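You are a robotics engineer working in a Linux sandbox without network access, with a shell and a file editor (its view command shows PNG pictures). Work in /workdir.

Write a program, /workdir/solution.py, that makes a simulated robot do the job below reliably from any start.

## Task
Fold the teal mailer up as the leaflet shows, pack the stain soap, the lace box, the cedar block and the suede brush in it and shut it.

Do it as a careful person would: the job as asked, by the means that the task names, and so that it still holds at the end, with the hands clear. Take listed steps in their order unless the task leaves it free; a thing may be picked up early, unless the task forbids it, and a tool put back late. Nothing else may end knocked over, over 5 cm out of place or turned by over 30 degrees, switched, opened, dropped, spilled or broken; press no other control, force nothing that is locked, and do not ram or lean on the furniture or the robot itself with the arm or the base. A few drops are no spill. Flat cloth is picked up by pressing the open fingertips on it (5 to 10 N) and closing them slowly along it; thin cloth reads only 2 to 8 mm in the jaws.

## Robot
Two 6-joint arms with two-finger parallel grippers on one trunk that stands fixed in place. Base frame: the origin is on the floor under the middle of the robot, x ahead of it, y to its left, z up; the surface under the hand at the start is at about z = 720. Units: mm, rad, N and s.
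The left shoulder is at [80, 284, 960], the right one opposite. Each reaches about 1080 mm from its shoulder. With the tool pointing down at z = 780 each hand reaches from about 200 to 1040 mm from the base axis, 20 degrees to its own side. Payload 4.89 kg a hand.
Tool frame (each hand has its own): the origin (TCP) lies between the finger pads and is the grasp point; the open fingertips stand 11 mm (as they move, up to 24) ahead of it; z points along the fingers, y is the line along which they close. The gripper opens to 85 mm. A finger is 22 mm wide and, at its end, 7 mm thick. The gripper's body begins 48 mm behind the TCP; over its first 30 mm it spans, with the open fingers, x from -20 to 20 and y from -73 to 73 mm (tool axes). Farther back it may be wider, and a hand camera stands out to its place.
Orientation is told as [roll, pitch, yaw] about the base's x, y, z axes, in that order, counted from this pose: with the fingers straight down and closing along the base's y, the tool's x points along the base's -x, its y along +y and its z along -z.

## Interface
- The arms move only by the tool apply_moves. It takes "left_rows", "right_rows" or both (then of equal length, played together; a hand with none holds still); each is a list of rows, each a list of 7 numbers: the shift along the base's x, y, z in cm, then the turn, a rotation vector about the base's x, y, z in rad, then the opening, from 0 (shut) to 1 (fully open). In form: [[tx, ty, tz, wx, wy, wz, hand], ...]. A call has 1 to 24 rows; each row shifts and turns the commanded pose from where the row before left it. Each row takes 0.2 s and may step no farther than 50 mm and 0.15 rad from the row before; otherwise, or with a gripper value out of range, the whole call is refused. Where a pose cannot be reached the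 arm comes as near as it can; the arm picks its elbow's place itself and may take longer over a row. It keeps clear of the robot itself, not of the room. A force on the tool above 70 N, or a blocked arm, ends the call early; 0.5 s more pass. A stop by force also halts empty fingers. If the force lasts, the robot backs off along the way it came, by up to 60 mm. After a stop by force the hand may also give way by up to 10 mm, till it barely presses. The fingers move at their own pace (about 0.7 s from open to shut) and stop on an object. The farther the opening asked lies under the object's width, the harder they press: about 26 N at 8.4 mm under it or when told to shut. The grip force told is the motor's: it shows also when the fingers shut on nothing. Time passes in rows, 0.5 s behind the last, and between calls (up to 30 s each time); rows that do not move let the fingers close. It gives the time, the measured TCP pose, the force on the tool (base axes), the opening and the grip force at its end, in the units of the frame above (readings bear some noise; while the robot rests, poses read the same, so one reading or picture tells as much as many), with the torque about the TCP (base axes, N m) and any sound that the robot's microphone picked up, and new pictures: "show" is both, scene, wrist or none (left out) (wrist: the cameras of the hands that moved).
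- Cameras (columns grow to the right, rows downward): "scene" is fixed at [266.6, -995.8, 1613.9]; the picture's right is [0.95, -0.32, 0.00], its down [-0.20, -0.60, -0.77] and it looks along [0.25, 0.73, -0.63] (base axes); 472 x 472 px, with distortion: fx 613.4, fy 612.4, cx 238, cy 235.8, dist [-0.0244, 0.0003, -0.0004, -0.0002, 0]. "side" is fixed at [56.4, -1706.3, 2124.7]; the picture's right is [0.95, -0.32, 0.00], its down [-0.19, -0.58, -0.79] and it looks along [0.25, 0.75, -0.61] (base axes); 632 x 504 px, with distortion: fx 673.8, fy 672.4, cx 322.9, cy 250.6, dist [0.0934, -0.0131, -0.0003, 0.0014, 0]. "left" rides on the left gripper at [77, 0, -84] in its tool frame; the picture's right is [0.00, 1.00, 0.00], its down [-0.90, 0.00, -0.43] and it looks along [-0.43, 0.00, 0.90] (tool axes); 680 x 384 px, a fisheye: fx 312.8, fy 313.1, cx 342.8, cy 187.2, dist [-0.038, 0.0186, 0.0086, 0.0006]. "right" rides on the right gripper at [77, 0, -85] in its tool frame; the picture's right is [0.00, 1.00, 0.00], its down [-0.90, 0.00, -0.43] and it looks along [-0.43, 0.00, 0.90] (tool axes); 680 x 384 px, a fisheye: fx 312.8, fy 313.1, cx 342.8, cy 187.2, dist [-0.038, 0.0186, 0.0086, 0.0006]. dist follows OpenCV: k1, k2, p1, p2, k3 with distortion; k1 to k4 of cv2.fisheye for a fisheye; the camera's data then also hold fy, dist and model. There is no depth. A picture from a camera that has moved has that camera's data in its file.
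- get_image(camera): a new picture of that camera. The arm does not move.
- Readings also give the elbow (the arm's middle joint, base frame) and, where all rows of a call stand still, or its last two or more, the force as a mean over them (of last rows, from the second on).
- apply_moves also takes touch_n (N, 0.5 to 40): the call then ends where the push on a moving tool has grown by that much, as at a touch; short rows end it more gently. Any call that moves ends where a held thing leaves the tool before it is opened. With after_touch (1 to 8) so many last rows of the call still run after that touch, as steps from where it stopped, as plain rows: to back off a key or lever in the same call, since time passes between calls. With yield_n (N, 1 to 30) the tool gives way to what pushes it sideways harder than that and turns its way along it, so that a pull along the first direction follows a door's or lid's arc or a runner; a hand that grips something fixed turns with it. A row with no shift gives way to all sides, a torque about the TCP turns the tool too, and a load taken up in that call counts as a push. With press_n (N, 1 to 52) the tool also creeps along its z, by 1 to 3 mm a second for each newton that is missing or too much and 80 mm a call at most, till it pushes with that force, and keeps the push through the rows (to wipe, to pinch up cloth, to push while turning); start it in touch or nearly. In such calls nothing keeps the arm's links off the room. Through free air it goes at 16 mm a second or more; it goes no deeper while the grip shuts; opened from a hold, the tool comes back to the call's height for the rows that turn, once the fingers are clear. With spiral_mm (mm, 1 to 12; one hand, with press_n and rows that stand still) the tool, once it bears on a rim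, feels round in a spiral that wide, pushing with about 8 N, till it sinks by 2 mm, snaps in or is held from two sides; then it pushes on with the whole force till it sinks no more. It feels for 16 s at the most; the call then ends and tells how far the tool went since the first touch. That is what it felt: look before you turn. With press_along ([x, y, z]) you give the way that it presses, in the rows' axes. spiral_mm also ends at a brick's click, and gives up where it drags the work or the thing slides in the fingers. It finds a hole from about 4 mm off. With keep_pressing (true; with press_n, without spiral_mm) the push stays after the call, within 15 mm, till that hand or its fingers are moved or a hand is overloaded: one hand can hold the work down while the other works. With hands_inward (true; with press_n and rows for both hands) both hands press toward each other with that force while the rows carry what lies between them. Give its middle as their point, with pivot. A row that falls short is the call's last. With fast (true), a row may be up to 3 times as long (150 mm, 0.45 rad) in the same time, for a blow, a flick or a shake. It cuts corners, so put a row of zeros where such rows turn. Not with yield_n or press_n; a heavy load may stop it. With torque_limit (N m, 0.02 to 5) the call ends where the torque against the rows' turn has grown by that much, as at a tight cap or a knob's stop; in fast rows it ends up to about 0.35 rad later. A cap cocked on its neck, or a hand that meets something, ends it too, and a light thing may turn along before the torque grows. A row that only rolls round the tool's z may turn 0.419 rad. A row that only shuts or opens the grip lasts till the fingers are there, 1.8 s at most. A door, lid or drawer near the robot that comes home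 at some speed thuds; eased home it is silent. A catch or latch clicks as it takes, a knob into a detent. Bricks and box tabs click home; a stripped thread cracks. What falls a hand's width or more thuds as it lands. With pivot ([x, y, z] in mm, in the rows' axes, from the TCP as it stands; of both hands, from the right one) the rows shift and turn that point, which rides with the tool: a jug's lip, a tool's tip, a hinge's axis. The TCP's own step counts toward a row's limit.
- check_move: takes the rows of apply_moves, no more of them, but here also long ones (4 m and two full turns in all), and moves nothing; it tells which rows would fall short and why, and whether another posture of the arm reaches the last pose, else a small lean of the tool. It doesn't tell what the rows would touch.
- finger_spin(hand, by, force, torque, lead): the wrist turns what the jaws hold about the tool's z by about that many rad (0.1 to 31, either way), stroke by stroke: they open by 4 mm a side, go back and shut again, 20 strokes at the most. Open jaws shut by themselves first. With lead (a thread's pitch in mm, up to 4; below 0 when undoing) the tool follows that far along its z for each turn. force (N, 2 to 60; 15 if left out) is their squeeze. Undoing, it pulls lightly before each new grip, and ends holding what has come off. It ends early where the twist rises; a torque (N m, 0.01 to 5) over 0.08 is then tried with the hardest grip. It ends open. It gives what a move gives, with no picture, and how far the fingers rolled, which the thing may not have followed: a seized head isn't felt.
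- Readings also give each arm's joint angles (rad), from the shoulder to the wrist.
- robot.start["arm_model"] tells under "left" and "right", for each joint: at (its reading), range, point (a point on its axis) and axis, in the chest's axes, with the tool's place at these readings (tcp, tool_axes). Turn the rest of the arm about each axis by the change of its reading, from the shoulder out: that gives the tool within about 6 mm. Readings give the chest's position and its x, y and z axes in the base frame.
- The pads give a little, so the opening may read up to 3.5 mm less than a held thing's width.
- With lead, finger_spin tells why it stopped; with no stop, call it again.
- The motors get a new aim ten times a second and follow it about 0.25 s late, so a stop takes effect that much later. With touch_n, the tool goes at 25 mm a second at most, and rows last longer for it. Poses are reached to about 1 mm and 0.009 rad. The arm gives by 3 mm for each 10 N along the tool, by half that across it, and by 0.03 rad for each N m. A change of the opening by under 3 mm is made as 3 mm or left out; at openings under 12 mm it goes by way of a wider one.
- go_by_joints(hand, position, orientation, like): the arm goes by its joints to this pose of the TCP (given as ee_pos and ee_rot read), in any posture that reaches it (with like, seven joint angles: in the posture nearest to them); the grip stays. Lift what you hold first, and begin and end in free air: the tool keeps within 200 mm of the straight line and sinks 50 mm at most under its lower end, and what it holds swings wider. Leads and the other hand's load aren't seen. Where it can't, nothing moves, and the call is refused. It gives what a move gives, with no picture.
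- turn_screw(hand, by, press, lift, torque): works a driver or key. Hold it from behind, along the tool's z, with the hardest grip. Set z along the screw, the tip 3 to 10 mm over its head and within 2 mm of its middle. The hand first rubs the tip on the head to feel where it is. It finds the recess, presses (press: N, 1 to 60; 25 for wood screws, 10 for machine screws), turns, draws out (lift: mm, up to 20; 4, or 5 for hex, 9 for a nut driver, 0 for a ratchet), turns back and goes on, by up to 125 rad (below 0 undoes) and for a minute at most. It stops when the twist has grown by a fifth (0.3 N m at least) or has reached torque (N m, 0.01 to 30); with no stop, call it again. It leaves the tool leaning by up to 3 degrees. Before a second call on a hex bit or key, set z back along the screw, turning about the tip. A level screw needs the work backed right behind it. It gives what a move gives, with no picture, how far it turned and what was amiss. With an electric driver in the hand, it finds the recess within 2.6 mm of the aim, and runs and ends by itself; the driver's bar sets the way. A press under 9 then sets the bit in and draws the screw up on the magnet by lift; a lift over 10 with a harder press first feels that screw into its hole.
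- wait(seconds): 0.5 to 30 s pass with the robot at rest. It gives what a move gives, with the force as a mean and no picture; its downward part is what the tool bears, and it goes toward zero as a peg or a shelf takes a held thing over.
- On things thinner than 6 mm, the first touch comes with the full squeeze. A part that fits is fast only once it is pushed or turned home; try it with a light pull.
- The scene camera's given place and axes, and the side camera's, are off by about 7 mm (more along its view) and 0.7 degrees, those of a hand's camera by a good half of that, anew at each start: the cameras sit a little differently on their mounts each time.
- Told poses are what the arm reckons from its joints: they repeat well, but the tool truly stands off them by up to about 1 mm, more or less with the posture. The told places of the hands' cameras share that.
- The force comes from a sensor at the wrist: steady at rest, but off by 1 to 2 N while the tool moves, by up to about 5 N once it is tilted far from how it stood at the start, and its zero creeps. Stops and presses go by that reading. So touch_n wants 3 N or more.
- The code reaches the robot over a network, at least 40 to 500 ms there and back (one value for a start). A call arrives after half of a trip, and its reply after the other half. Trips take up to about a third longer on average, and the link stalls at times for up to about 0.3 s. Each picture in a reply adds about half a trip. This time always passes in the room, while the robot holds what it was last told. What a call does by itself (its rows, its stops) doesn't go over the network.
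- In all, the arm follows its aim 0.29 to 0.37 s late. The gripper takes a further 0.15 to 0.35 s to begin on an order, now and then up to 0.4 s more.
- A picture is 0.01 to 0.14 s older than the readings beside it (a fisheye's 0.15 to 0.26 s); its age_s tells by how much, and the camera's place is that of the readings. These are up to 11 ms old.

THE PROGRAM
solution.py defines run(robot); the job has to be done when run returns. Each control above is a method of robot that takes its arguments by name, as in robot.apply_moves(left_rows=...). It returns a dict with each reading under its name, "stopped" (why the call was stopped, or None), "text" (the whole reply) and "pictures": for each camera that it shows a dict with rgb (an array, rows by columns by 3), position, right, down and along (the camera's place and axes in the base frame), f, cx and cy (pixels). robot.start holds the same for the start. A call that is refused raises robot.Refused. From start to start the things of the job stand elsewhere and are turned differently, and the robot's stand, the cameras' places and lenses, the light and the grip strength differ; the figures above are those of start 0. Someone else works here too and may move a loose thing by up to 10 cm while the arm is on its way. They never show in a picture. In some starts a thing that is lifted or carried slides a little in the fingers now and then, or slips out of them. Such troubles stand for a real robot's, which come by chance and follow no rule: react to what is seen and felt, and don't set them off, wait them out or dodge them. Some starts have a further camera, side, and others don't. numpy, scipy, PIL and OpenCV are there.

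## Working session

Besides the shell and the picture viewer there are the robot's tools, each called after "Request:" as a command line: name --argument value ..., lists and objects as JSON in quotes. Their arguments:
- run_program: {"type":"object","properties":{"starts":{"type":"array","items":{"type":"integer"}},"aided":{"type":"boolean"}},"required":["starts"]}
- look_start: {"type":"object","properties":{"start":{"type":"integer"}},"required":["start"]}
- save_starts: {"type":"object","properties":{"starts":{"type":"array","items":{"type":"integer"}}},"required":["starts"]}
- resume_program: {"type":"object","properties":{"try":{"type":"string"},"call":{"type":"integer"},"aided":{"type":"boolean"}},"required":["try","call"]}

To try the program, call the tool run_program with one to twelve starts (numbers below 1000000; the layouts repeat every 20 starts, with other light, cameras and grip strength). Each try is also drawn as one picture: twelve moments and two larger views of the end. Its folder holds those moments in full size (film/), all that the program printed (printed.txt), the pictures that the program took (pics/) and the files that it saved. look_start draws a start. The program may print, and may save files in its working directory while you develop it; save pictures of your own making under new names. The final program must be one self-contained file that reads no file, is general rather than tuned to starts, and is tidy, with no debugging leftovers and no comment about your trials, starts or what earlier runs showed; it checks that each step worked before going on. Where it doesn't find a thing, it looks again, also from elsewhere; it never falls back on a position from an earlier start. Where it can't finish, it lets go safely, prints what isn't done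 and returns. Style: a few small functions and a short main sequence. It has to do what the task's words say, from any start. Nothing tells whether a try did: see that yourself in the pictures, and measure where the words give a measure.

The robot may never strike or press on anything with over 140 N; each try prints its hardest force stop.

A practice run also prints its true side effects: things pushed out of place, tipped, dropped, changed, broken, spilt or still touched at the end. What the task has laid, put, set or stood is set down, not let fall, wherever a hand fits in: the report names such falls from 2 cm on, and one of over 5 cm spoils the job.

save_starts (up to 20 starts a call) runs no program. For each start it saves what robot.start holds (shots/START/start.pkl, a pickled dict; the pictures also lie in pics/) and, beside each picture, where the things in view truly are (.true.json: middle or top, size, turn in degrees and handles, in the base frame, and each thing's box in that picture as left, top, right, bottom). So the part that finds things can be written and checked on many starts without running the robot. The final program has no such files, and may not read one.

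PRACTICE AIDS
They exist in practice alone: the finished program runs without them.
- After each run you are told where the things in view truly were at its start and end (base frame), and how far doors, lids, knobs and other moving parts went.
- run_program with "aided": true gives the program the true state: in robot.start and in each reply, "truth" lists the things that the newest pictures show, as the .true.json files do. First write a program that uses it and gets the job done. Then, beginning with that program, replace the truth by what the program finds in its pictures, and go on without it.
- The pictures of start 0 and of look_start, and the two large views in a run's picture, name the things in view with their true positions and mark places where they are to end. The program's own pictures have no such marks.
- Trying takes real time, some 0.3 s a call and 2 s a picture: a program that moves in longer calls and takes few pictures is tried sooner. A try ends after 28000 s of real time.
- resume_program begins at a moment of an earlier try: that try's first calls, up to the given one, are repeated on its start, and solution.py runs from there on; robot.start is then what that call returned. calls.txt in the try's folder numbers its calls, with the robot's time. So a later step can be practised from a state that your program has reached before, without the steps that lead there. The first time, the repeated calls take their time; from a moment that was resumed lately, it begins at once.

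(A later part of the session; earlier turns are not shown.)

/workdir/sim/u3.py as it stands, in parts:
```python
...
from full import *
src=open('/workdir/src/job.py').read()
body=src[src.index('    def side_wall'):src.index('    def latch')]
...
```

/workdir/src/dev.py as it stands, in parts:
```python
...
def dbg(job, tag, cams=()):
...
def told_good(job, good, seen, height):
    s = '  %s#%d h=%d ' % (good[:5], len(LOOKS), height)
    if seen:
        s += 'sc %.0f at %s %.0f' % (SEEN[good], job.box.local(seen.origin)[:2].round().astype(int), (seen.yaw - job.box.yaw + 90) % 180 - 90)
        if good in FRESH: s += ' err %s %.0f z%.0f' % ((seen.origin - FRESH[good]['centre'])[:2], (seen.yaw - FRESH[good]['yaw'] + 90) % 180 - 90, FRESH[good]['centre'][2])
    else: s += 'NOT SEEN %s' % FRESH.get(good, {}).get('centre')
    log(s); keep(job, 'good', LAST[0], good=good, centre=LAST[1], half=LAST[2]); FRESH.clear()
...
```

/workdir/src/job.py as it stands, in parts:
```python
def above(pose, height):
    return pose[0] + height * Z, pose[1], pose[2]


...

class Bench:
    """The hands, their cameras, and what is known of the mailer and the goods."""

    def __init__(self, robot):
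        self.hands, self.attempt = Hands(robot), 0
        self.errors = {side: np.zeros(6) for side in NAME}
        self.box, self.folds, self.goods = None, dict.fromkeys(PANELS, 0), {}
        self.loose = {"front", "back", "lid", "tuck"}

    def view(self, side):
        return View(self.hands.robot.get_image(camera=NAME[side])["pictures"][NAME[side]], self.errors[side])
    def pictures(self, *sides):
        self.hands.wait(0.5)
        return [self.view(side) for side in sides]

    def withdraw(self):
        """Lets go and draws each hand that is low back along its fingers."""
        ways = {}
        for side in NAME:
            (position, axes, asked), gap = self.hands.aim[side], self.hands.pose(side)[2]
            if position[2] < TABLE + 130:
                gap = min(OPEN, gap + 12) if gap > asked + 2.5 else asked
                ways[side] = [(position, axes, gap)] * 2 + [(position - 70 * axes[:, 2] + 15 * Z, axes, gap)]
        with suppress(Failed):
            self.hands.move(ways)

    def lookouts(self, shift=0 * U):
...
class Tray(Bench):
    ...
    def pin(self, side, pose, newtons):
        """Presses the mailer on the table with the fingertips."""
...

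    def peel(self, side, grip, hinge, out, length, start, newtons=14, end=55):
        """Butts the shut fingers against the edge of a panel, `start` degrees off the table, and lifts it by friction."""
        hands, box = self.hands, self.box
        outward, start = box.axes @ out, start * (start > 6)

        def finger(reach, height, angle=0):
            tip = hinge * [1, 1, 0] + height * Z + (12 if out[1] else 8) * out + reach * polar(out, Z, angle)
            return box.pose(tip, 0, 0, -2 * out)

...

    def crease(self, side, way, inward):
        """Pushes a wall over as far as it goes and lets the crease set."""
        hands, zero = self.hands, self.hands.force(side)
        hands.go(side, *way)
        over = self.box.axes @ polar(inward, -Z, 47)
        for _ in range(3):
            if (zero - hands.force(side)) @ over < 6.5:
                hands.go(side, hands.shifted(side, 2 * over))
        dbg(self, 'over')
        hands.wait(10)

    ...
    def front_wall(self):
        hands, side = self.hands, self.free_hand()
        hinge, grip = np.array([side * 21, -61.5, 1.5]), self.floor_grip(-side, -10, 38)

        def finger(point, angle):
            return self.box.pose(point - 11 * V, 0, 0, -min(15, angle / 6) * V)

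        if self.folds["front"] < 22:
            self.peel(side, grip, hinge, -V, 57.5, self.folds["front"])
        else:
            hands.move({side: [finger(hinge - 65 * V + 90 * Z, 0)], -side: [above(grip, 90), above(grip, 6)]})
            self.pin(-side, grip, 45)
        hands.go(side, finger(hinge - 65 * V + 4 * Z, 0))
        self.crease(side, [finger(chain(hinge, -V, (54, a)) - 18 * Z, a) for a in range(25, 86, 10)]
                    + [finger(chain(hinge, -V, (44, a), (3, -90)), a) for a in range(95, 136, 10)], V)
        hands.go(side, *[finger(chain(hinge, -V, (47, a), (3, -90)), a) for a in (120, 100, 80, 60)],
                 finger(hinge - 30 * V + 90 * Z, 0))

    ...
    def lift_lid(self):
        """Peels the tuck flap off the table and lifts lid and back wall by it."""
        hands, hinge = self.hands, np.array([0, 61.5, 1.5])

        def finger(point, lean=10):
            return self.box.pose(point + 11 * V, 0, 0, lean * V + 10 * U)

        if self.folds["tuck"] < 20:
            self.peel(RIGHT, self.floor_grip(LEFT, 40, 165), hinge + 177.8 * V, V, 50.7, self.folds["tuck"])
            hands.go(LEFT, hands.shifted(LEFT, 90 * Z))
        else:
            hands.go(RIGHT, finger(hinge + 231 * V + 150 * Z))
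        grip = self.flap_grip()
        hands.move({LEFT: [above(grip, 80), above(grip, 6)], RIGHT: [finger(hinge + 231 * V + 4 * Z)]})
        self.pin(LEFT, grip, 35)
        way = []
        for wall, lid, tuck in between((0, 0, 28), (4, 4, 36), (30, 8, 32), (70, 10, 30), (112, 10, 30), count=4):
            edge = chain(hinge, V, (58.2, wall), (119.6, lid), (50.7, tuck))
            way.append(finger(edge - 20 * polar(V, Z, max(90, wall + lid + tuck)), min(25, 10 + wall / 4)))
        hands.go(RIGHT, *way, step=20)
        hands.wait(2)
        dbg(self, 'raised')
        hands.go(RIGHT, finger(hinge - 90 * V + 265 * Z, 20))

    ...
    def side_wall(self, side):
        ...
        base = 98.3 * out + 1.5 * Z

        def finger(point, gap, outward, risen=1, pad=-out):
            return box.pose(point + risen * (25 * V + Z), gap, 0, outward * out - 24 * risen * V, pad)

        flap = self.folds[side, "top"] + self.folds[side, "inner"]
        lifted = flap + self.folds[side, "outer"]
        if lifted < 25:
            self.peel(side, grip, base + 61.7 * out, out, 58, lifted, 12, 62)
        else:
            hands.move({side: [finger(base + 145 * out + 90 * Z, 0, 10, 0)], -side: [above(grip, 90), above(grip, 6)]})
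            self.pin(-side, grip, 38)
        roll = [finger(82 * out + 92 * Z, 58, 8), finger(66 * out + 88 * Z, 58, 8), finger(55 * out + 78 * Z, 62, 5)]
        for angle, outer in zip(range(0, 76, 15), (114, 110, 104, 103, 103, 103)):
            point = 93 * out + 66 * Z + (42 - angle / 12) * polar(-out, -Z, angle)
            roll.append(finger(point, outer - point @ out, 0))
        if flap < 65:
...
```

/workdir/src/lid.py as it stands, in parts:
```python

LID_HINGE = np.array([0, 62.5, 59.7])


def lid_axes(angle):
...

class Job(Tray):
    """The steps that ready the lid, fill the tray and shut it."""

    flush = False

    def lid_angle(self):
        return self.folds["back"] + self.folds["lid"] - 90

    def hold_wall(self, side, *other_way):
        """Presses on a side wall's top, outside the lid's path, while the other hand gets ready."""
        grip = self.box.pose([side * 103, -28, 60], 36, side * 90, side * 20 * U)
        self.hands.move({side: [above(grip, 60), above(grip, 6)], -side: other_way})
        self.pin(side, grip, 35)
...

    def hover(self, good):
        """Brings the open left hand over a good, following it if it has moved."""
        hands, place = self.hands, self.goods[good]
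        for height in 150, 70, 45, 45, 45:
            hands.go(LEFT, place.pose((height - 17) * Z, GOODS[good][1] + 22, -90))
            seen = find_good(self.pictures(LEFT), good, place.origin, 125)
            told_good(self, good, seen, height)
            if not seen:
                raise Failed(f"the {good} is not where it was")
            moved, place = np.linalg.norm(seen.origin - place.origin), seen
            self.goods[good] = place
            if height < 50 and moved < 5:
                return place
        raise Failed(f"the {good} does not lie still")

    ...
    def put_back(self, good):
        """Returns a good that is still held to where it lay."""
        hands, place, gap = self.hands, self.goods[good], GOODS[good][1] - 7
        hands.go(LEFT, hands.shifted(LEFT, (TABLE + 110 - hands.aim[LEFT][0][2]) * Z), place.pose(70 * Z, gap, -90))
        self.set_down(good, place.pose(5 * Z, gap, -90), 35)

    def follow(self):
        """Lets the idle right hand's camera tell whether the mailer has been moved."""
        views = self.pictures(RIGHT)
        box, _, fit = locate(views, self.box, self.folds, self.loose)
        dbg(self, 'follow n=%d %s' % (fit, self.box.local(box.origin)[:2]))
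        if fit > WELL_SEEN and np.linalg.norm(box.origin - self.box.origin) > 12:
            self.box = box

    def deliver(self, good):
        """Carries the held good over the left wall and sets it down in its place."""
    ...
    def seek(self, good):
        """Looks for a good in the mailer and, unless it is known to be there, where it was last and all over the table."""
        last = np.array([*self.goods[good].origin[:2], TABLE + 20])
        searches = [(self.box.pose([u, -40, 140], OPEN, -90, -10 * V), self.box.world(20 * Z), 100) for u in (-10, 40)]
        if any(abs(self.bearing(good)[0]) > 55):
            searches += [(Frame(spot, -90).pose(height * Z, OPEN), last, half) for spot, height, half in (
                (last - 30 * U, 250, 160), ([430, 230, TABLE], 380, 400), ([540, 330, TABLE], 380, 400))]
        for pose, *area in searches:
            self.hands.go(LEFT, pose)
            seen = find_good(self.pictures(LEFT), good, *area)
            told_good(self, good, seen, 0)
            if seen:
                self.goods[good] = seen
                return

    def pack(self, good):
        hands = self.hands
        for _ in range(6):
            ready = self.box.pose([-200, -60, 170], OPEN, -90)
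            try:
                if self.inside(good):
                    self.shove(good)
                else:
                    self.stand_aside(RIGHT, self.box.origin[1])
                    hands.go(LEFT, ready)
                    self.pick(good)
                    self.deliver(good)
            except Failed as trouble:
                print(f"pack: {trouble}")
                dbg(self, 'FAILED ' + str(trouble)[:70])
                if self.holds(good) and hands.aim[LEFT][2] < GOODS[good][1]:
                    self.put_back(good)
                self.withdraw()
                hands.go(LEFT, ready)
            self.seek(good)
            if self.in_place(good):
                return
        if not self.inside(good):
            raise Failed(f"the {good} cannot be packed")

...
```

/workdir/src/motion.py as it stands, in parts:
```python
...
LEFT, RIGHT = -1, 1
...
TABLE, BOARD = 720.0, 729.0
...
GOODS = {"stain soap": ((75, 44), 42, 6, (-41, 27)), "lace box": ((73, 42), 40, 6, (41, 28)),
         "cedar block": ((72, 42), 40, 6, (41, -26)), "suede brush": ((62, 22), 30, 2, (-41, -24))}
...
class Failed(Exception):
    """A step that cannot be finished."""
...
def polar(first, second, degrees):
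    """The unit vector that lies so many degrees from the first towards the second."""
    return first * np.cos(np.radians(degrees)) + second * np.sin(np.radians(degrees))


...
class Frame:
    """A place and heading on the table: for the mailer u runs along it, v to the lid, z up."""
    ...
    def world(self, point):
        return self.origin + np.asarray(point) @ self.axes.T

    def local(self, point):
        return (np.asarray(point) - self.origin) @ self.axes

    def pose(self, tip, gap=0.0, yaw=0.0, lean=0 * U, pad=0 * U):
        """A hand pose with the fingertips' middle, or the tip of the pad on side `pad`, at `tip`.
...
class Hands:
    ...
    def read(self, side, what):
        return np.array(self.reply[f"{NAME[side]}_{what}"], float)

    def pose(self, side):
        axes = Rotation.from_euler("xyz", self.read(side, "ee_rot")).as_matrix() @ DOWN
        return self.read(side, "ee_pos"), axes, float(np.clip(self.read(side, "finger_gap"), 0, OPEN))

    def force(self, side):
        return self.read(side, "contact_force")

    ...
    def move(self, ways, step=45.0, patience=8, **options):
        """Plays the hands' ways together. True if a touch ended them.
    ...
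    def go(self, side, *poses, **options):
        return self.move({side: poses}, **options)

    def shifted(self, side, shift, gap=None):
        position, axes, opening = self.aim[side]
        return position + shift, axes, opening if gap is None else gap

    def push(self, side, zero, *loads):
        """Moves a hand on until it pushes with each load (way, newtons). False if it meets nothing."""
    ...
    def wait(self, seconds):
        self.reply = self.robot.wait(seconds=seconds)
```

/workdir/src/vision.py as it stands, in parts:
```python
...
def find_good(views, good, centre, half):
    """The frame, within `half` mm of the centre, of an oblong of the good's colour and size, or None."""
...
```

```bash
cd /workdir && grep -A14 'suede#2[0-9] h=45' runs/044_start16/log.txt | cut -c1-170 | head -24; grep -h -A2 'suede#.* h=45' runs/044_start{6,7}/log.txt | cut -c1-150
```

```text
  suede#29 h=45 sc 80 at [-408  252] -20 err [-1.3  1.2] 0 z737
  surface 729.0 t=807 |l [-408  253    9] F[ 0 -1  1] g52 |r [ 334 -160  260] F[ 0  0 -1] g85 
   STOP t=812 stopped in row 1 (left hand): the held thing left the tool; the commanded pose is now the 
   STOP t=813 stopped in row 1 (left hand): the held thing left the tool; the commanded pose is now the 
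  lifted     t=814 |l [-408  252   35] F[0 0 0] g23 |r [ 334 -160  260] F[ 0  0 -1] g85 
  FAILED the suede brush slipped out of the fingers t=818 |l [-174  -40   42] F[ 0 -1  1] g23 |r [ 334 -160  260] F[0 0 0] g85 
  suede#30 h=0 NOT SEEN [808.0, 317.0, 737.0]
  suede#31 h=0 NOT SEEN [808.0, 317.0, 737.0]
  suede#32 h=0 sc 79 at [-406  251] -20 err [0.3 0.4] -1 z737
  suede#33 h=150 sc 86 at [-405  249] -17 err [-2.2 -0.9] 2 z737
  suede#34 h=70 sc 87 at [-404  248] -17 err [-2.5 -1.8] 2 z737
  suede#35 h=45 sc 84 at [-402  249] -20 err [-2.  -3.1] -1 z737
  surface 729.0 t=856 |l [-402  250    9] F[0 0 1] g52 |r [ 334 -160  260] F[ 0  0 -1] g85 
  lifted     t=860 |l [-402  249   36] F[0 0 0] g30 |r [ 334 -160  260] F[ 0  0 -1] g85 
  slid -10.5 t=865 |l [-175  -40   43] F[0 0 0] g30 |r [ 334 -160  260] F[ 0  0 -1] g85 
  suede#28 h=45 sc 77 at [-583   51] -77 err [-0.2 -0.5] -1 z737
  surface 728.5 t=665 |l [-585   52    8] F[0 0 0] g52 |r [ 333 -162  260] F[1 1 0] g85 
  lifted     t=669 |l [-585   51   35] F[ 0  0 -1] g30 |r [ 333 -162  260] F[1 0 0] g85 
--
  suede#30 h=45 sc 81 at [-507  -55] -19 err [-1.5 -0.6] -1 z737
  surface 728.5 t=767 |l [-507  -54    9] F[-1  0  1] g53 |r [ 335 -153  259] F[-1 -1  1] g85 
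  lifted     t=771 |l [-507  -54   35] F[-1  0 -1] g30 |r [ 335 -153  259] F[-1 -1  1] g85 
```

```bash
cd /workdir && cp src/job.py src/job_v5.py && cp src/lid.py src/lid_v5.py && python3 - <<'E'
s=open('src/job.py').read()
a=s.index("    def peel("); b=s.index("    def crease(")
s=s[:a]+'''    def peel(self, side, grip, hinge, out, length, *arcs):
        """Butts the shut fingers against a panel's edge and lifts it by friction through each arc (degrees)."""
        hands, box = self.hands, self.box
        outward, newtons = box.axes @ out, 14 if out[1] else 12

        def finger(reach, height, angle=0):
            tip = hinge * [1, 1, 0] + height * Z + (12 if out[1] else 8) * out + reach * polar(out, Z, angle)
            return box.pose(tip, 0, 0, -2 * out)

        def place(pose):
            return (pose[0] - finger(0, 0)[0]) @ np.c_[outward, Z]

        hands.move({side: [finger(length + 8, 90), finger(length + 8, 4)], -side: [above(grip, 90), above(grip, 6)]})
        zero = hands.force(side)
        on_table = hands.go(side, finger(length + 8, -4), step=1, touch_n=3)
        floor = place(hands.aim[side])[1] - 0.7 if on_table else (-3, 0.8)[self.attempt % 2]
        self.pin(-side, grip, 45 if out[1] else 38)
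        for start, end in arcs:
            edge = length * np.cos(np.radians(start))
            hands.go(side, finger(length + 8, floor), finger(edge - 2, floor), step=2.5)
            hands.push(side, zero, (-outward, newtons), *[(-Z, 2.5)] * on_table)
            dbg(self, 'pushed low %.1f' % floor)
            if (hands.force(side) - zero) @ outward < newtons / 2:
                raise Failed("the fingers missed the panel's edge")
            if out[1]:
                self.box = Frame(box.origin + (place(hands.pose(side))[0] - edge) * outward, box.yaw)
            reach, low = place(hands.aim[side])
            radius, low, feed = reach / np.cos(np.radians(start)), low - reach * np.tan(np.radians(start)), 0.6
            for angles in np.linspace(start + 1, end, 36 if end > 30 else 12).reshape(-1, 12):
                radii = radius - feed * np.linspace(0.4, 1, 12)
                hands.go(side, *[finger(r, low, angle) for r, angle in zip(radii, angles)])
                thrust = (hands.force(side) - zero) @ polar(outward, Z, angles[-1])
                ARC.append('%d:%.0f/%.0f' % (angles[-1], thrust, (hands.force(side) - zero) @ polar(outward, Z, angles[-1] - 90)))
                if thrust < 2:
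                    raise Failed("the panel slipped off the fingers")
                radius, feed = radii[-1], np.clip(0.2 * (newtons - thrust) + 0.3, -1, 2)
            if end < 30:
                hands.wait(6)
                hands.go(side, finger(length + 8, 0, end), finger(length + 8, 3))
        hands.go(side, finger(length + 3, 0, end - 7), finger(length + 16 + 8 * abs(out[0]), 0, 32), step=15)
        dbg(self, 'peeled')

'''+s[b:]
s=s.replace('self.peel(side, grip, hinge, -V, 57.5, self.folds["front"])','self.peel(side, grip, hinge, -V, 57.5, *stiff_arcs(self.folds["front"]))')
s=s.replace('hinge + 177.8 * V, V, 50.7, self.folds["tuck"])','hinge + 177.8 * V, V, 50.7, *stiff_arcs(self.folds["tuck"]))')
s=s.replace('self.peel(side, grip, base + 61.7 * out, out, 58, lifted, 12, 62)','self.peel(side, grip, base + 61.7 * out, out, 58, (lifted * (lifted > 6), 62))')
s=s.replace('''

class Bench:''','''

def stiff_arcs(angle):
    """A flat, stiff panel is first bent a little, so that its edge then meets the fingers above their tips."""
    return [(angle, 55)] if angle > 6 else [(0, 16), (4, 55)]


class Bench:''')
open('src/job.py','w').write(s)

s=open('src/lid.py').read()
s=s.replace('''LID_HINGE = np.array([0, 62.5, 59.7])
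''','''LID_HINGE = np.array([0, 62.5, 59.7])
LEFT_ARM_FOOT = np.array([60, 420, TABLE])
''')
s=s.replace('''

class Job(Tray):''','''

def tilt_at(place):
    """How far the left hand has to lean along a good for its wrist to keep 305 mm from the arm's foot."""
    u, v, _ = -place.local(LEFT_ARM_FOOT)
    return np.sign(u) * np.clip((np.sqrt(max(0, 305 ** 2 - v ** 2)) - abs(u)) / 4, 0, 30)


class Job(Tray):''')
s=s.replace("    flush = False\n","    flush, tilt = False, 0\n")
a=s.index("    def hover("); b=s.index("    def follow(")
s=s[:a]+'''    def over(self, place, height, gap):
        return place.pose(height * Z, gap, -90, self.tilt * U)

    def hover(self, good):
        """Brings the open left hand over a good, following it if it has moved."""
        place = self.goods[good]
        for height in 150, 70, 45, 45, 45:
            self.tilt = tilt_at(place)
            self.hands.go(LEFT, self.over(place, height - 17, GOODS[good][1] + 22))
            seen = find_good(self.pictures(LEFT), good, place.origin, 125)
            told_good(self, good, seen, height)
            if not seen:
                raise Failed(f"the {good} is not where it was")
            moved, place = np.linalg.norm(seen.origin - place.origin), seen
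            self.goods[good] = place
            if height < 50 and moved < 5:
                return place
        raise Failed(f"the {good} does not lie still")

    def pick(self, good):
        """Feels for the surface beside a good, grips the good by its long sides and lifts it."""
        hands, (_, width, clearance, _) = self.hands, GOODS[good]
        place = self.hover(good)
        hands.go(LEFT, self.over(place, 8, width + 22))
        hands.go(LEFT, self.over(place, -30, width + 22), step=2, touch_n=4)
        surface = hands.aim[LEFT][0][2] - self.over(place, 0, width + 22)[0][2]
        dbg(self, 'surface %.1f tilt %.0f' % (surface + place.origin[2], self.tilt))
        if place.origin[2] + surface > BOARD + 6 + abs(self.tilt) / 5:
            raise Failed(f"there is no room for the fingers beside the {good}")
        grip = self.over(place, surface + clearance, width)[:2]
        hands.go(LEFT, (*grip, width + 22), *[(*grip, width - 7)] * 4)
        hands.go(LEFT, hands.shifted(LEFT, 25 * Z))
        dbg(self, 'lifted')
        if not self.holds(good):
            raise Failed(f"the {good} stayed behind")

    def holds(self, good):
        return self.hands.pose(LEFT)[2] > GOODS[good][1] - 5

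    def set_down(self, good, pose, depth):
        """Lowers the held good from a pose until it bears, and opens."""
        hands = self.hands
        hands.go(LEFT, pose)
        touched = hands.go(LEFT, above(pose, -depth), step=1, touch_n=3)
        dbg(self, 'down %d' % touched)
        hands.go(LEFT, *[hands.shifted(LEFT, Z, GOODS[good][1] + 6)] * 4)

    def park(self, good, height):
        """Lays the held good on the table beside the mailer, carrying it at this height."""
        hands, gap = self.hands, GOODS[good][1] - 7
        place = self.goods[good] = Frame(self.box.world([-205, -40, 17]), 0)
        hands.go(LEFT, hands.shifted(LEFT, (TABLE + height - hands.aim[LEFT][0][2]) * Z))
        hands.go(LEFT, (np.array([*place.origin[:2], TABLE + height]), *self.over(place, 0, gap)[1:]), step=30)
        self.set_down(good, self.over(place, 0, gap), 25)
        self.withdraw()

'''+s[b:]
s=s.replace('''            self.hands.go(LEFT, pose)
            seen = find_good''','''            with suppress(Failed):
                self.hands.go(LEFT, pose)
            seen = find_good''')
s=s.replace('''                    self.pick(good)
                    self.deliver(good)
''','''                    self.pick(good)
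                    if self.tilt:
                        self.park(good, 60)
                        self.pick(good)
                    self.deliver(good)
''')
s=s.replace("self.put_back(good)","self.park(good, 110)")
open('src/lid.py','w').write(s)
E
./mk f1 && echo ok
```

```text
ok
```

```bash
cd /workdir && sed -i 's/self.park(good, 60)/self.park(good, 64)/' src/lid.py && ./mk f1 && echo ok
```

```text
ok
```

Request:
run_program --starts '[2,10,9,11]' --aided true

```text
start 2: the program ran to its end; ended at 1014 s after 514 calls; force stops 0; side effects: none; picture: runs/045_start2/film.png
truly, at the start (base frame, mm): teal mailer middle [335.0, -191.0, 721.0], turned -124.0 degrees; stain soap middle [435.0, 159.0, 738.0], turned 39.0 degrees; teal mailer inside top [338.0, -193.0, 723.0], turned -124.0 degrees; lace box middle [385.0, 214.0, 737.0], turned 33.0 degrees; cedar block middle [347.0, 279.0, 737.0], turned 39.0 degrees; suede brush middle [298.0, 334.0, 737.0], turned 33.0 degrees; leaflet middle [758.0, -92.0, 853.0], turned -103.0 degrees; teal mailer left lid wing middle [546.0, -202.0, 721.0], turned to 0.0 degrees (shut 90.0, open 0.0); teal mailer left back ear middle [477.0, -139.0, 721.0], turned to 0.0 degrees (shut 90.0, open 0.0); teal mailer tuck flap middle [555.0, -338.0, 721.0], turned to -0.0 degrees (shut 90.0, open 0.0); teal mailer lid middle [484.0, -291.0, 721.0], turned to 0.0 degrees (shut 90.0, open 0.0); teal mailer left inner wall middle [442.0, -32.0, 721.0], turned to 0.0 degrees (shut 90.0, open 0.0); teal mailer left wall top middle [424.0, -58.0, 721.0], turned to 0.0 degrees (shut 90.0, open 0.0); teal mailer left outer wall middle [406.0, -85.0, 721.0], turned to 0.0 degrees (shut 90.0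, open 0.0); teal mailer back wall middle [410.0, -242.0, 721.0], turned to -0.0 degrees (shut 90.0, open 0.0); teal mailer right lid wing middle [425.0, -382.0, 721.0], turned to 0.0 degrees (shut 90.0, open 0.0)
truly, at the end (base frame, mm): teal mailer middle [484.0, -214.0, 721.0], turned -91.0 degrees; stain soap middle [513.0, -174.0, 732.0], turned -91.0 degrees; teal mailer inside top [488.0, -214.0, 723.0], turned -91.0 degrees; lace box middle [511.0, -255.0, 731.0], turned -91.0 degrees; cedar block middle [454.0, -253.0, 731.0], turned -93.0 degrees; suede brush middle [458.0, -177.0, 731.0], turned -92.0 degrees; teal mailer left wall top middle [486.0, -119.0, 780.0], turned to 82.9 degrees (shut 90.0, open 0.0); teal mailer right wall top middle [483.0, -309.0, 779.0], turned to 92.6 degrees (shut 90.0, open 0.0); teal mailer left front ear middle [451.0, -118.0, 750.0], turned to 89.5 degrees (shut 90.0, open 0.0); teal mailer right front ear middle [448.0, -309.0, 750.0], turned to 89.5 degrees (shut 90.0, open 0.0); teal mailer left lid wing middle [485.0, -129.0, 756.0], turned to 95.0 degrees (shut 90.0, open 0.0); teal mailer left outer wall middle [486.0, -116.0, 751.0], turned to 89.6 degrees (shut 90.0, open 0.0); teal mailer right lid wing middle [482.0, -299.0, 756.0], turned to 96.1 degrees (shut 90.0, open 0.0); teal mailer left inner wall middle [486.0, -123.0, 752.0], turned to 96.3 degrees (shut 90.0, open 0.0); teal mailer right outer wall middle [482.0, -313.0, 751.0], turned to 89.5 degrees (shut 90.0, open 0.0); teal mailer right inner wall middle [483.0, -305.0, 751.0], turned to 86.7 degrees (shut 90.0, open 0.0)
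truly, parts that move: teal mailer left lid wing turns from 90 (shut) to 0 (open) degrees: 0 at the start, 0 to 165.9 on the way, 95 at the end; teal mailer left back ear turns from 90 (shut) to 0 (open) degrees: 0 at the start, -5.6 to 155.1 on the way, 89.5 at the end; teal mailer tuck flap turns from 90 (shut) to 0 (open) degrees: -0 at the start, -0 to 112.7 on the way, 88.6 at the end; teal mailer lid turns from 90 (shut) to 0 (open) degrees: 0 at the start, -35.8 to 91.1 on the way, 90.9 at the end; teal mailer left inner wall turns from 90 (shut) to 0 (open) degrees: 0 at the start, 0 to 128.7 on the way, 96.3 at the end; teal mailer left wall top turns from 90 (shut) to 0 (open) degrees: 0 at the start, -0.4 to 83.1 on the way, 82.9 at the end; teal mailer left outer wall turns from 90 (shut) to 0 (open) degrees: 0 at the start, 0 to 90.4 on the way, 89.6 at the end; teal mailer back wall turns from 90 (shut) to 0 (open) degrees: -0 at the start, -0 to 138.2 on the way, 91.2 at the end
front_wall: the panel slipped off the fingers
pack: the cedar block slipped out of the fingers
pack: the cedar block slipped out of the fingers
The mailer is folded, packed and shut.

start 10: the program ran to its end; ended at 921 s after 484 calls; force stops 0; side effects: none; picture: runs/045_start10/film.png
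truly, at the start (base frame, mm): teal mailer middle [391.0, -76.0, 721.0], turned -119.0 degrees; stain soap middle [406.0, 249.0, 738.0], turned 22.0 degrees; teal mailer inside top [395.0, -78.0, 723.0], turned -119.0 degrees; lace box middle [375.0, 317.0, 737.0], turned 16.0 degrees; cedar block middle [359.0, 390.0, 737.0], turned 22.0 degrees; suede brush middle [328.0, 457.0, 737.0], turned 16.0 degrees; teal mailer left back ear middle [528.0, -11.0, 721.0], turned to 0.0 degrees (shut 90.0, open 0.0); teal mailer left lid wing middle [602.0, -67.0, 721.0], turned to 0.0 degrees (shut 90.0, open 0.0); leaflet middle [789.0, -69.0, 853.0], turned -88.0 degrees; teal mailer back wall middle [471.0, -119.0, 721.0], turned to -0.0 degrees (shut 90.0, open 0.0); teal mailer left outer wall middle [452.0, 36.0, 721.0], turned to 0.0 degrees (shut 90.0, open 0.0); teal mailer lid middle [549.0, -161.0, 721.0], turned to -0.0 degrees (shut 90.0, open 0.0); teal mailer left wall top middle [468.0, 65.0, 721.0], turned to 0.0 degrees (shut 90.0, open 0.0); goods board middle [367.0, 353.0, 724.0], turned 19.0 degrees; teal mailer left inner wall middle [483.0, 93.0, 721.0], turned to 0.0 degrees (shut 90.0, open 0.0); teal mailer tuck flap middle [624.0, -202.0, 721.0], turned to -0.0 degrees (shut 90.0, open 0.0)
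truly, at the end (base frame, mm): teal mailer middle [480.0, -123.0, 721.0], turned -91.0 degrees; stain soap middle [511.0, -80.0, 732.0], turned -91.0 degrees; teal mailer inside top [484.0, -123.0, 723.0], turned -91.0 degrees; lace box middle [511.0, -166.0, 731.0], turned -92.0 degrees; teal mailer left wall top middle [482.0, -27.0, 779.0], turned to 92.9 degrees (shut 90.0, open 0.0); teal mailer right wall top middle [478.0, -218.0, 779.0], turned to 91.9 degrees (shut 90.0, open 0.0); teal mailer left front ear middle [448.0, -27.0, 750.0], turned to 89.5 degrees (shut 90.0, open 0.0); teal mailer right front ear middle [444.0, -217.0, 750.0], turned to 89.5 degrees (shut 90.0, open 0.0); teal mailer left lid wing middle [482.0, -37.0, 756.0], turned to 95.1 degrees (shut 90.0, open 0.0); teal mailer right lid wing middle [478.0, -207.0, 756.0], turned to 95.7 degrees (shut 90.0, open 0.0); teal mailer left outer wall middle [482.0, -24.0, 751.0], turned to 89.5 degrees (shut 90.0, open 0.0); teal mailer right outer wall middle [478.0, -221.0, 751.0], turned to 89.5 degrees (shut 90.0, open 0.0); teal mailer left inner wall middle [482.0, -31.0, 751.0], turned to 86.4 degrees (shut 90.0, open 0.0); teal mailer right inner wall middle [478.0, -214.0, 751.0], turned to 87.4 degrees (shut 90.0, open 0.0); teal mailer right back ear middle [512.0, -218.0, 749.0], turned to 89.6 degrees (shut 90.0, open 0.0); teal mailer left back ear middle [516.0, -28.0, 749.0], turned to 89.6 degrees (shut 90.0, open 0.0)
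truly, parts that move: teal mailer left back ear turns from 90 (shut) to 0 (open) degrees: 0 at the start, -6.6 to 156.8 on the way, 89.6 at the end; teal mailer left lid wing turns from 90 (shut) to 0 (open) degrees: 0 at the start, 0 to 166.7 on the way, 95.1 at the end; teal mailer back wall turns from 90 (shut) to 0 (open) degrees: -0 at the start, -0 to 138.9 on the way, 91.3 at the end; teal mailer left outer wall turns from 90 (shut) to 0 (open) degrees: 0 at the start, 0 to 90.4 on the way, 89.5 at the end; teal mailer lid turns from 90 (shut) to 0 (open) degrees: -0 at the start, -37 to 91 on the way, 90.9 at the end; teal mailer left wall top turns from 90 (shut) to 0 (open) degrees: 0 at the start, -0.4 to 93.1 on the way, 92.9 at the end; teal mailer left inner wall turns from 90 (shut) to 0 (open) degrees: 0 at the start, 0 to 130.2 on the way, 86.4 at the end; teal mailer tuck flap turns from 90 (shut) to 0 (open) degrees: -0 at the start, -0 to 113.9 on the way, 88.7 at the end
front_wall: the panel slipped off the fingers
The mailer is folded, packed and shut.

start 9: the program ran to its end; ended at 775 s after 468 calls; force stops 0; side effects: none; picture: runs/045_start9/film.png
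truly, at the start (base frame, mm): teal mailer middle [348.0, -114.0, 721.0], turned -76.0 degrees; stain soap middle [332.0, 294.0, 738.0], turned -105.0 degrees; teal mailer inside top [351.0, -113.0, 723.0], turned -76.0 degrees; lace box middle [405.0, 279.0, 737.0], turned -111.0 degrees; cedar block middle [472.0, 248.0, 737.0], turned -105.0 degrees; suede brush middle [545.0, 232.0, 737.0], turned -111.0 degrees; leaflet middle [757.0, -21.0, 853.0], turned -82.0 degrees; teal mailer right lid wing middle [549.0, -176.0, 721.0], turned to 0.0 degrees (shut 90.0, open 0.0); teal mailer tuck flap middle [604.0, -50.0, 721.0], turned to -0.0 degrees (shut 90.0, open 0.0); teal mailer lid middle [522.0, -71.0, 721.0], turned to -0.0 degrees (shut 90.0, open 0.0); teal mailer right back ear middle [464.0, -211.0, 721.0], turned to 0.0 degrees (shut 90.0, open 0.0); teal mailer back wall middle [436.0, -92.0, 721.0], turned to -0.0 degrees (shut 90.0, open 0.0); teal mailer left lid wing middle [497.0, 35.0, 721.0], turned to 0.0 degrees (shut 90.0, open 0.0); goods board middle [438.0, 263.0, 724.0], turned -108.0 degrees; teal mailer right outer wall middle [378.0, -238.0, 721.0], turned to 0.0 degrees (shut 90.0, open 0.0); teal mailer left back ear middle [405.0, 26.0, 721.0], turned to 0.0 degrees (shut 90.0, open 0.0)
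truly, at the end (base frame, mm): teal mailer middle [486.0, -151.0, 721.0], turned -92.0 degrees; stain soap middle [517.0, -109.0, 732.0], turned -91.0 degrees; teal mailer inside top [490.0, -151.0, 723.0], turned -92.0 degrees; lace box middle [516.0, -191.0, 731.0], turned -92.0 degrees; cedar block middle [458.0, -192.0, 731.0], turned -92.0 degrees; suede brush middle [467.0, -100.0, 731.0], turned -97.0 degrees; teal mailer right wall top middle [483.0, -246.0, 780.0], turned to 80.5 degrees (shut 90.0, open 0.0); teal mailer left wall top middle [489.0, -56.0, 780.0], turned to 80.1 degrees (shut 90.0, open 0.0); teal mailer right front ear middle [448.0, -245.0, 750.0], turned to 89.5 degrees (shut 90.0, open 0.0); teal mailer right lid wing middle [482.0, -236.0, 760.0], turned to 96.6 degrees (shut 90.0, open 0.0); teal mailer left front ear middle [455.0, -55.0, 750.0], turned to 89.5 degrees (shut 90.0, open 0.0); teal mailer left lid wing middle [487.0, -65.0, 760.0], turned to 93.1 degrees (shut 90.0, open 0.0); teal mailer right outer wall middle [483.0, -250.0, 751.0], turned to 89.6 degrees (shut 90.0, open 0.0); teal mailer right inner wall middle [483.0, -243.0, 752.0], turned to 98.7 degrees (shut 90.0, open 0.0); teal mailer left outer wall middle [489.0, -53.0, 751.0], turned to 89.6 degrees (shut 90.0, open 0.0); teal mailer left inner wall middle [489.0, -60.0, 752.0], turned to 99.1 degrees (shut 90.0, open 0.0)
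truly, parts that move: teal mailer right lid wing turns from 90 (shut) to 0 (open) degrees: 0 at the start, 0 to 170.7 on the way, 96.6 at the end; teal mailer tuck flap turns from 90 (shut) to 0 (open) degrees: -0 at the start, -0 to 112.4 on the way, 92 at the end; teal mailer lid turns from 90 (shut) to 0 (open) degrees: -0 at the start, -34.2 to 88 on the way, 87.5 at the end; teal mailer right back ear turns from 90 (shut) to 0 (open) degrees: 0 at the start, -3.5 to 159.2 on the way, 89.6 at the end; teal mailer back wall turns from 90 (shut) to 0 (open) degrees: -0 at the start, -0 to 136.8 on the way, 91.2 at the end; teal mailer left lid wing turns from 90 (shut) to 0 (open) degrees: 0 at the start, -1.4 to 164.1 on the way, 93.1 at the end; teal mailer right outer wall turns from 90 (shut) to 0 (open) degrees: 0 at the start, 0 to 90.5 on the way, 89.6 at the end; teal mailer left back ear turns from 90 (shut) to 0 (open) degrees: 0 at the start, -3.5 to 155.3 on the way, 89.5 at the end
The mailer is folded, packed and shut.

start 11: the program ran to its end; ended at 809 s after 495 calls; force stops 0; side effects: none; picture: runs/045_start11/film.png
truly, at the start (base frame, mm): teal mailer middle [416.0, -31.0, 721.0], turned -115.0 degrees; stain soap middle [594.0, 328.0, 738.0], turned 77.0 degrees; teal mailer inside top [420.0, -33.0, 723.0], turned -115.0 degrees; lace box middle [521.0, 341.0, 737.0], turned 71.0 degrees; cedar block middle [452.0, 369.0, 737.0], turned 77.0 degrees; suede brush middle [379.0, 382.0, 737.0], turned 71.0 degrees; goods board middle [487.0, 355.0, 724.0], turned 74.0 degrees; teal mailer back wall middle [498.0, -69.0, 721.0], turned to -0.0 degrees (shut 90.0, open 0.0); teal mailer lid middle [579.0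, -107.0, 721.0], turned to 0.0 degrees (shut 90.0, open 0.0); teal mailer left lid wing middle [626.0, -9.0, 721.0], turned to 0.0 degrees (shut 90.0, open 0.0); teal mailer left back ear middle [549.0, 42.0, 721.0], turned to 0.0 degrees (shut 90.0, open 0.0); leaflet middle [800.0, -12.0, 853.0], turned -85.0 degrees; teal mailer tuck flap middle [656.0, -143.0, 721.0], turned to -0.0 degrees (shut 90.0, open 0.0); teal mailer left outer wall middle [471.0, 85.0, 721.0], turned to 0.0 degrees (shut 90.0, open 0.0); teal mailer left wall top middle [484.0, 114.0, 721.0], turned to 0.0 degrees (shut 90.0, open 0.0); teal mailer right lid wing middle [534.0, -206.0, 721.0], turned to 0.0 degrees (shut 90.0, open 0.0)
truly, at the end (base frame, mm): teal mailer middle [491.0, -84.0, 721.0], turned -93.0 degrees; stain soap middle [524.0, -44.0, 732.0], turned 89.0 degrees; teal mailer inside top [495.0, -84.0, 723.0], turned -93.0 degrees; lace box middle [520.0, -127.0, 731.0], turned 88.0 degrees; cedar block middle [461.0, -126.0, 731.0], turned 88.0 degrees; teal mailer right wall top middle [486.0, -179.0, 780.0], turned to 83.3 degrees (shut 90.0, open 0.0); teal mailer left wall top middle [496.0, 11.0, 779.0], turned to 92.3 degrees (shut 90.0, open 0.0); teal mailer left front ear middle [461.0, 12.0, 750.0], turned to 89.5 degrees (shut 90.0, open 0.0); teal mailer left lid wing middle [494.0, 1.0, 760.0], turned to 95.0 degrees (shut 90.0, open 0.0); teal mailer right front ear middle [452.0, -178.0, 750.0], turned to 89.5 degrees (shut 90.0, open 0.0); teal mailer right lid wing middle [485.0, -169.0, 760.0], turned to 96.2 degrees (shut 90.0, open 0.0); teal mailer right outer wall middle [486.0, -183.0, 751.0], turned to 89.6 degrees (shut 90.0, open 0.0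); teal mailer left outer wall middle [496.0, 14.0, 751.0], turned to 89.5 degrees (shut 90.0, open 0.0); teal mailer right inner wall middle [487.0, -176.0, 752.0], turned to 95.9 degrees (shut 90.0, open 0.0); teal mailer left inner wall middle [495.0, 7.0, 751.0], turned to 87.0 degrees (shut 90.0, open 0.0); teal mailer right back ear middle [520.0, -181.0, 749.0], turned to 89.6 degrees (shut 90.0, open 0.0)
truly, parts that move: teal mailer back wall turns from 90 (shut) to 0 (open) degrees: -0 at the start, -0 to 137.6 on the way, 91.2 at the end; teal mailer lid turns from 90 (shut) to 0 (open) degrees: 0 at the start, -36.5 to 88.1 on the way, 87.5 at the end; teal mailer left lid wing turns from 90 (shut) to 0 (open) degrees: 0 at the start, -1.5 to 168.7 on the way, 95 at the end; teal mailer left back ear turns from 90 (shut) to 0 (open) degrees: 0 at the start, -4.6 to 154.3 on the way, 89.5 at the end; teal mailer tuck flap turns from 90 (shut) to 0 (open) degrees: -0 at the start, -0 to 114.4 on the way, 92 at the end; teal mailer left outer wall turns from 90 (shut) to 0 (open) degrees: 0 at the start, 0 to 90.4 on the way, 89.5 at the end; teal mailer left wall top turns from 90 (shut) to 0 (open) degrees: 0 at the start, -0.4 to 93.6 on the way, 92.3 at the end; teal mailer right lid wing turns from 90 (shut) to 0 (open) degrees: 0 at the start, 0 to 170.2 on the way, 96.2 at the end
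front_wall: the panel slipped off the fingers
front_wall: the panel slipped off the fingers
The mailer is folded, packed and shut.
```

```bash
cd /workdir && G='pushed|peeled|FAILED|NOT SEEN|home|lid 48|look#[23] |tilt [1-9]|shoved' W=175 ./lg 045 | grep -v '\[-22[0-9]\|\[22[0-9]\|\[-23[0-9]\|\[23[0-9]' | sed 's/|r \[-\?[0-9]* [34][0-9] [67]\] F\[[^]]*\] g[0-9]*//'
```

```text
== 045_start10
 pushed low -0.4 t=34 |l [-21 -129 0] F[-2 -13 4] g0  
 pushed low -0.4 t=52 |l [-20 -130 0] F[1 -13 3] g0  16:13/5
 FAILED the panel slipped off the fingers t=59 |l [-20 -116 27] F[0 0 0] g0  20:15/7 37:0/1
look#2 t=65 n=271 at [393 -78] -119 err [0.7 1.3] -0.1 moved [2 0] FW=3/4
 pushed low -0.6 t=83 |l [-21 -129 0] F[1 -13 4] g0  
 pushed low -0.6 t=100 |l [-20 -130 0] F[0 -14 3] g0  16:12/5
 peeled t=112 |l [-21 -139 39] F[0 1 0] g0  20:11/5 37:17/7 55:9/5
look#3 t=141 n=235 at [394 -80] -119 err [0.5 1.2] -0.0 moved [1 -1] FW=80/80
 pushed low 0.2 t=180 |l [-40 166 7] F[-2 -6 43] g22 |r [1 303 1] F[1 14 2] g0 
 pushed low 0.2 t=198 |l [-40 164 7] F[-2 -6 43] g22 |r [1 302 1] F[1 14 2] g0 16:15/6
 peeled t=210 |l [-40 164 7] F[-1 -6 43] g22 |r [0 307 35] F[0 -1 0] g0 20:17/7 37:19/7 55:18/7
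 surface 729.3 tilt 2 t=745 |l [-509 -137 9] F[0 0 1] g61 |r [333 -91 260] F[1 0 1] g85 
 surface 730.3 tilt 9 t=820 |l [-577 -168 10] F[-1 0 1] g52 |r [333 -91 260] F[0 0 1] g85 
 lid 48 t=896 |l [-15 -34 131] F[0 1 2] g72 |r [103 -28 59] F[0 -5 37] g37 
 home t=912 |l [-16 -57 55] F[-1 4 17] g52 |r [103 -27 59] F[1 -4 35] g38 
The mailer is folded, packed and shut.
== 045_start11
 pushed low -0.5 t=34 |l [-21 -130 0] F[0 -14 4] g0  
 pushed low -0.5 t=50 |l [-21 -130 0] F[0 -14 4] g0  16:12/6
 FAILED the panel slipped off the fingers t=56 |l [-20 -115 27] F[0 0 0] g0  20:14/8 37:-0/1
look#2 t=61 n=271 at [419 -34] -116 err [-0.2 0.8] -0.5 moved [2 2] FW=-1/0
 pushed low -0.7 t=75 |l [-20 -130 0] F[1 -14 4] g0  
 pushed low -0.7 t=90 |l [-20 -130 0] F[0 -13 3] g0  16:11/5
 FAILED the panel slipped off the fingers t=97 |l [-20 -116 28] F[0 0 0] g0  20:14/7 37:-0/0
look#3 t=102 n=273 at [421 -38] -116 err [-0.1 1.2] 0.1 moved [3 1] FW=1/2
 pushed low -0.6 t=117 |l [-21 -130 0] F[0 -13 4] g0  
 pushed low -0.6 t=133 |l [-21 -131 0] F[1 -13 3] g0  16:14/6
 peeled t=143 |l [-21 -139 40] F[0 0 0] g0  20:15/7 37:20/9 55:8/6
 pushed low -0.5 t=202 |l [-41 166 7] F[-3 -6 43] g21 |r [0 303 0] F[-1 12 2] g0 
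 pushed low -0.5 t=219 |l [-41 166 7] F[-2 -7 43] g21 |r [0 302 0] F[0 14 2] g0 16:17/6
 peeled t=230 |l [-40 166 7] F[-2 -7 43] g21 |r [0 308 35] F[0 -1 -1] g0 20:19/8 37:19/9 55:19/8
 shoved t=766 |l [-38 -24 21] F[4 1 10] g0 |r [102 -26 58] F[0 -3 36] g38 
 lid 48 t=788 |l [-15 -33 131] F[0 0 3] g72 |r [103 -28 58] F[-3 -5 34] g37 
 home t=803 |l [-15 -55 59] F[-1 6 16] g52 |r [103 -27 58] F[0 -3 36] g37 
The mailer is folded, packed and shut.
== 045_start2
 pushed low -0.3 t=35 |l [-20 -130 1] F[0 -13 4] g0  
 pushed low -0.3 t=52 |l [-21 -130 0] F[1 -13 4] g0  16:12/6
 FAILED the panel slipped off the fingers t=58 |l [-20 -115 28] F[0 0 0] g0  20:14/7 37:-1/1
look#2 t=65 n=263 at [336 -194] -124 err [-0.7 0.6] 0.5 moved [1 1] FW=0/1
 pushed low -0.5 t=82 |l [-21 -129 0] F[-2 -13 4] g0  
 pushed low -0.5 t=98 |l [-21 -130 0] F[1 -13 4] g0  16:13/5
 peeled t=111 |l [-21 -138 39] F[0 0 0] g0  20:12/6 37:18/9 55:23/9
look#3 t=140 n=230 at [339 -198] -125 err [-1 0.4] -0.3 moved [1 2] FW=79/80
 pushed low -0.8 t=182 |l [-40 165 7] F[-6 -9 45] g21 |r [0 303 0] F[-1 13 2] g0 
 pushed low -0.8 t=202 |l [-40 164 7] F[-6 -9 44] g21 |r [0 302 0] F[1 14 2] g0 16:13/6
 peeled t=213 |l [-40 164 7] F[-6 -9 44] g21 |r [0 307 37] F[0 0 0] g0 20:17/7 37:18/7 55:20/7
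 FAILED the cedar block slipped out of the fingers t=802 |l [-175 -40 42] F[1 0 2] g33 |r [333 -87 260] F[0 0 -1] g85 
 cedar#26 h=0 NOT SEEN [435.0, 64.0, 733.0]
 cedar#27 h=0 NOT SEEN [435.0, 64.0, 733.0]
 FAILED the cedar block slipped out of the fingers t=854 |l [39 -25 57] F[1 0 2] g33 |r [334 -87 260] F[0 0 0] g85 
 shoved t=879 |l [40 -25 21] F[-3 1 8] g0 |r [103 -29 58] F[0 -4 30] g38 
 surface 731.9 tilt 18 t=909 |l [-542 -201 12] F[-1 1 3] g54 |r [333 -87 260] F[-1 0 0] g85 
 lid 48 t=988 |l [-15 -33 131] F[0 1 4] g72 |r [103 -27 58] F[-2 -4 35] g38 
 home t=1004 |l [-15 -57 55] F[0 4 17] g52 |r [103 -27 58] F[-1 -4 35] g38 
The mailer is folded, packed and shut.
== 045_start9
 pushed low -0.8 t=39 |l [-21 -130 0] F[0 -15 3] g0  
 pushed low -0.8 t=55 |l [-21 -130 0] F[0 -14 4] g0  16:13/6
 peeled t=66 |l [-21 -138 39] F[1 -1 1] g0  20:15/8 37:19/9 55:9/5
look#2 t=91 n=273 at [349 -115] -77 err [1.1 0.3] -0.5 moved [2 -1] FW=80/79
look#3 t=106 n=254 at [321 -79] -90 err [1.6 0 ] -0.2 moved [-1 -1]
 pushed low -0.5 t=125 |l [-40 166 6] F[0 -8 46] g22 |r [0 302 0] F[-1 14 3] g0 
 pushed low -0.5 t=140 |l [-40 166 6] F[0 -8 46] g22 |r [-1 302 0] F[-1 14 2] g0 16:16/6
 peeled t=151 |l [-40 165 6] F[-1 -8 46] g22 |r [0 307 36] F[0 -1 0] g0 20:15/7 37:18/8 55:18/8
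 surface 730.1 tilt 7 t=552 |l [-437 -169 10] F[0 0 0] g64 |r [333 -94 260] F[0 -1 0] g85 
 shoved t=732 |l [-39 -24 21] F[5 -2 10] g0 |r [103 -27 59] F[1 -5 38] g39 
 lid 48 t=754 |l [-17 -33 127] F[0 1 4] g72 |r [103 -26 59] F[-2 -5 36] g38 
 home t=766 |l [-17 -56 59] F[-1 5 17] g53 |r [103 -26 59] F[-1 -5 35] g38 
The mailer is folded, packed and shut.
```

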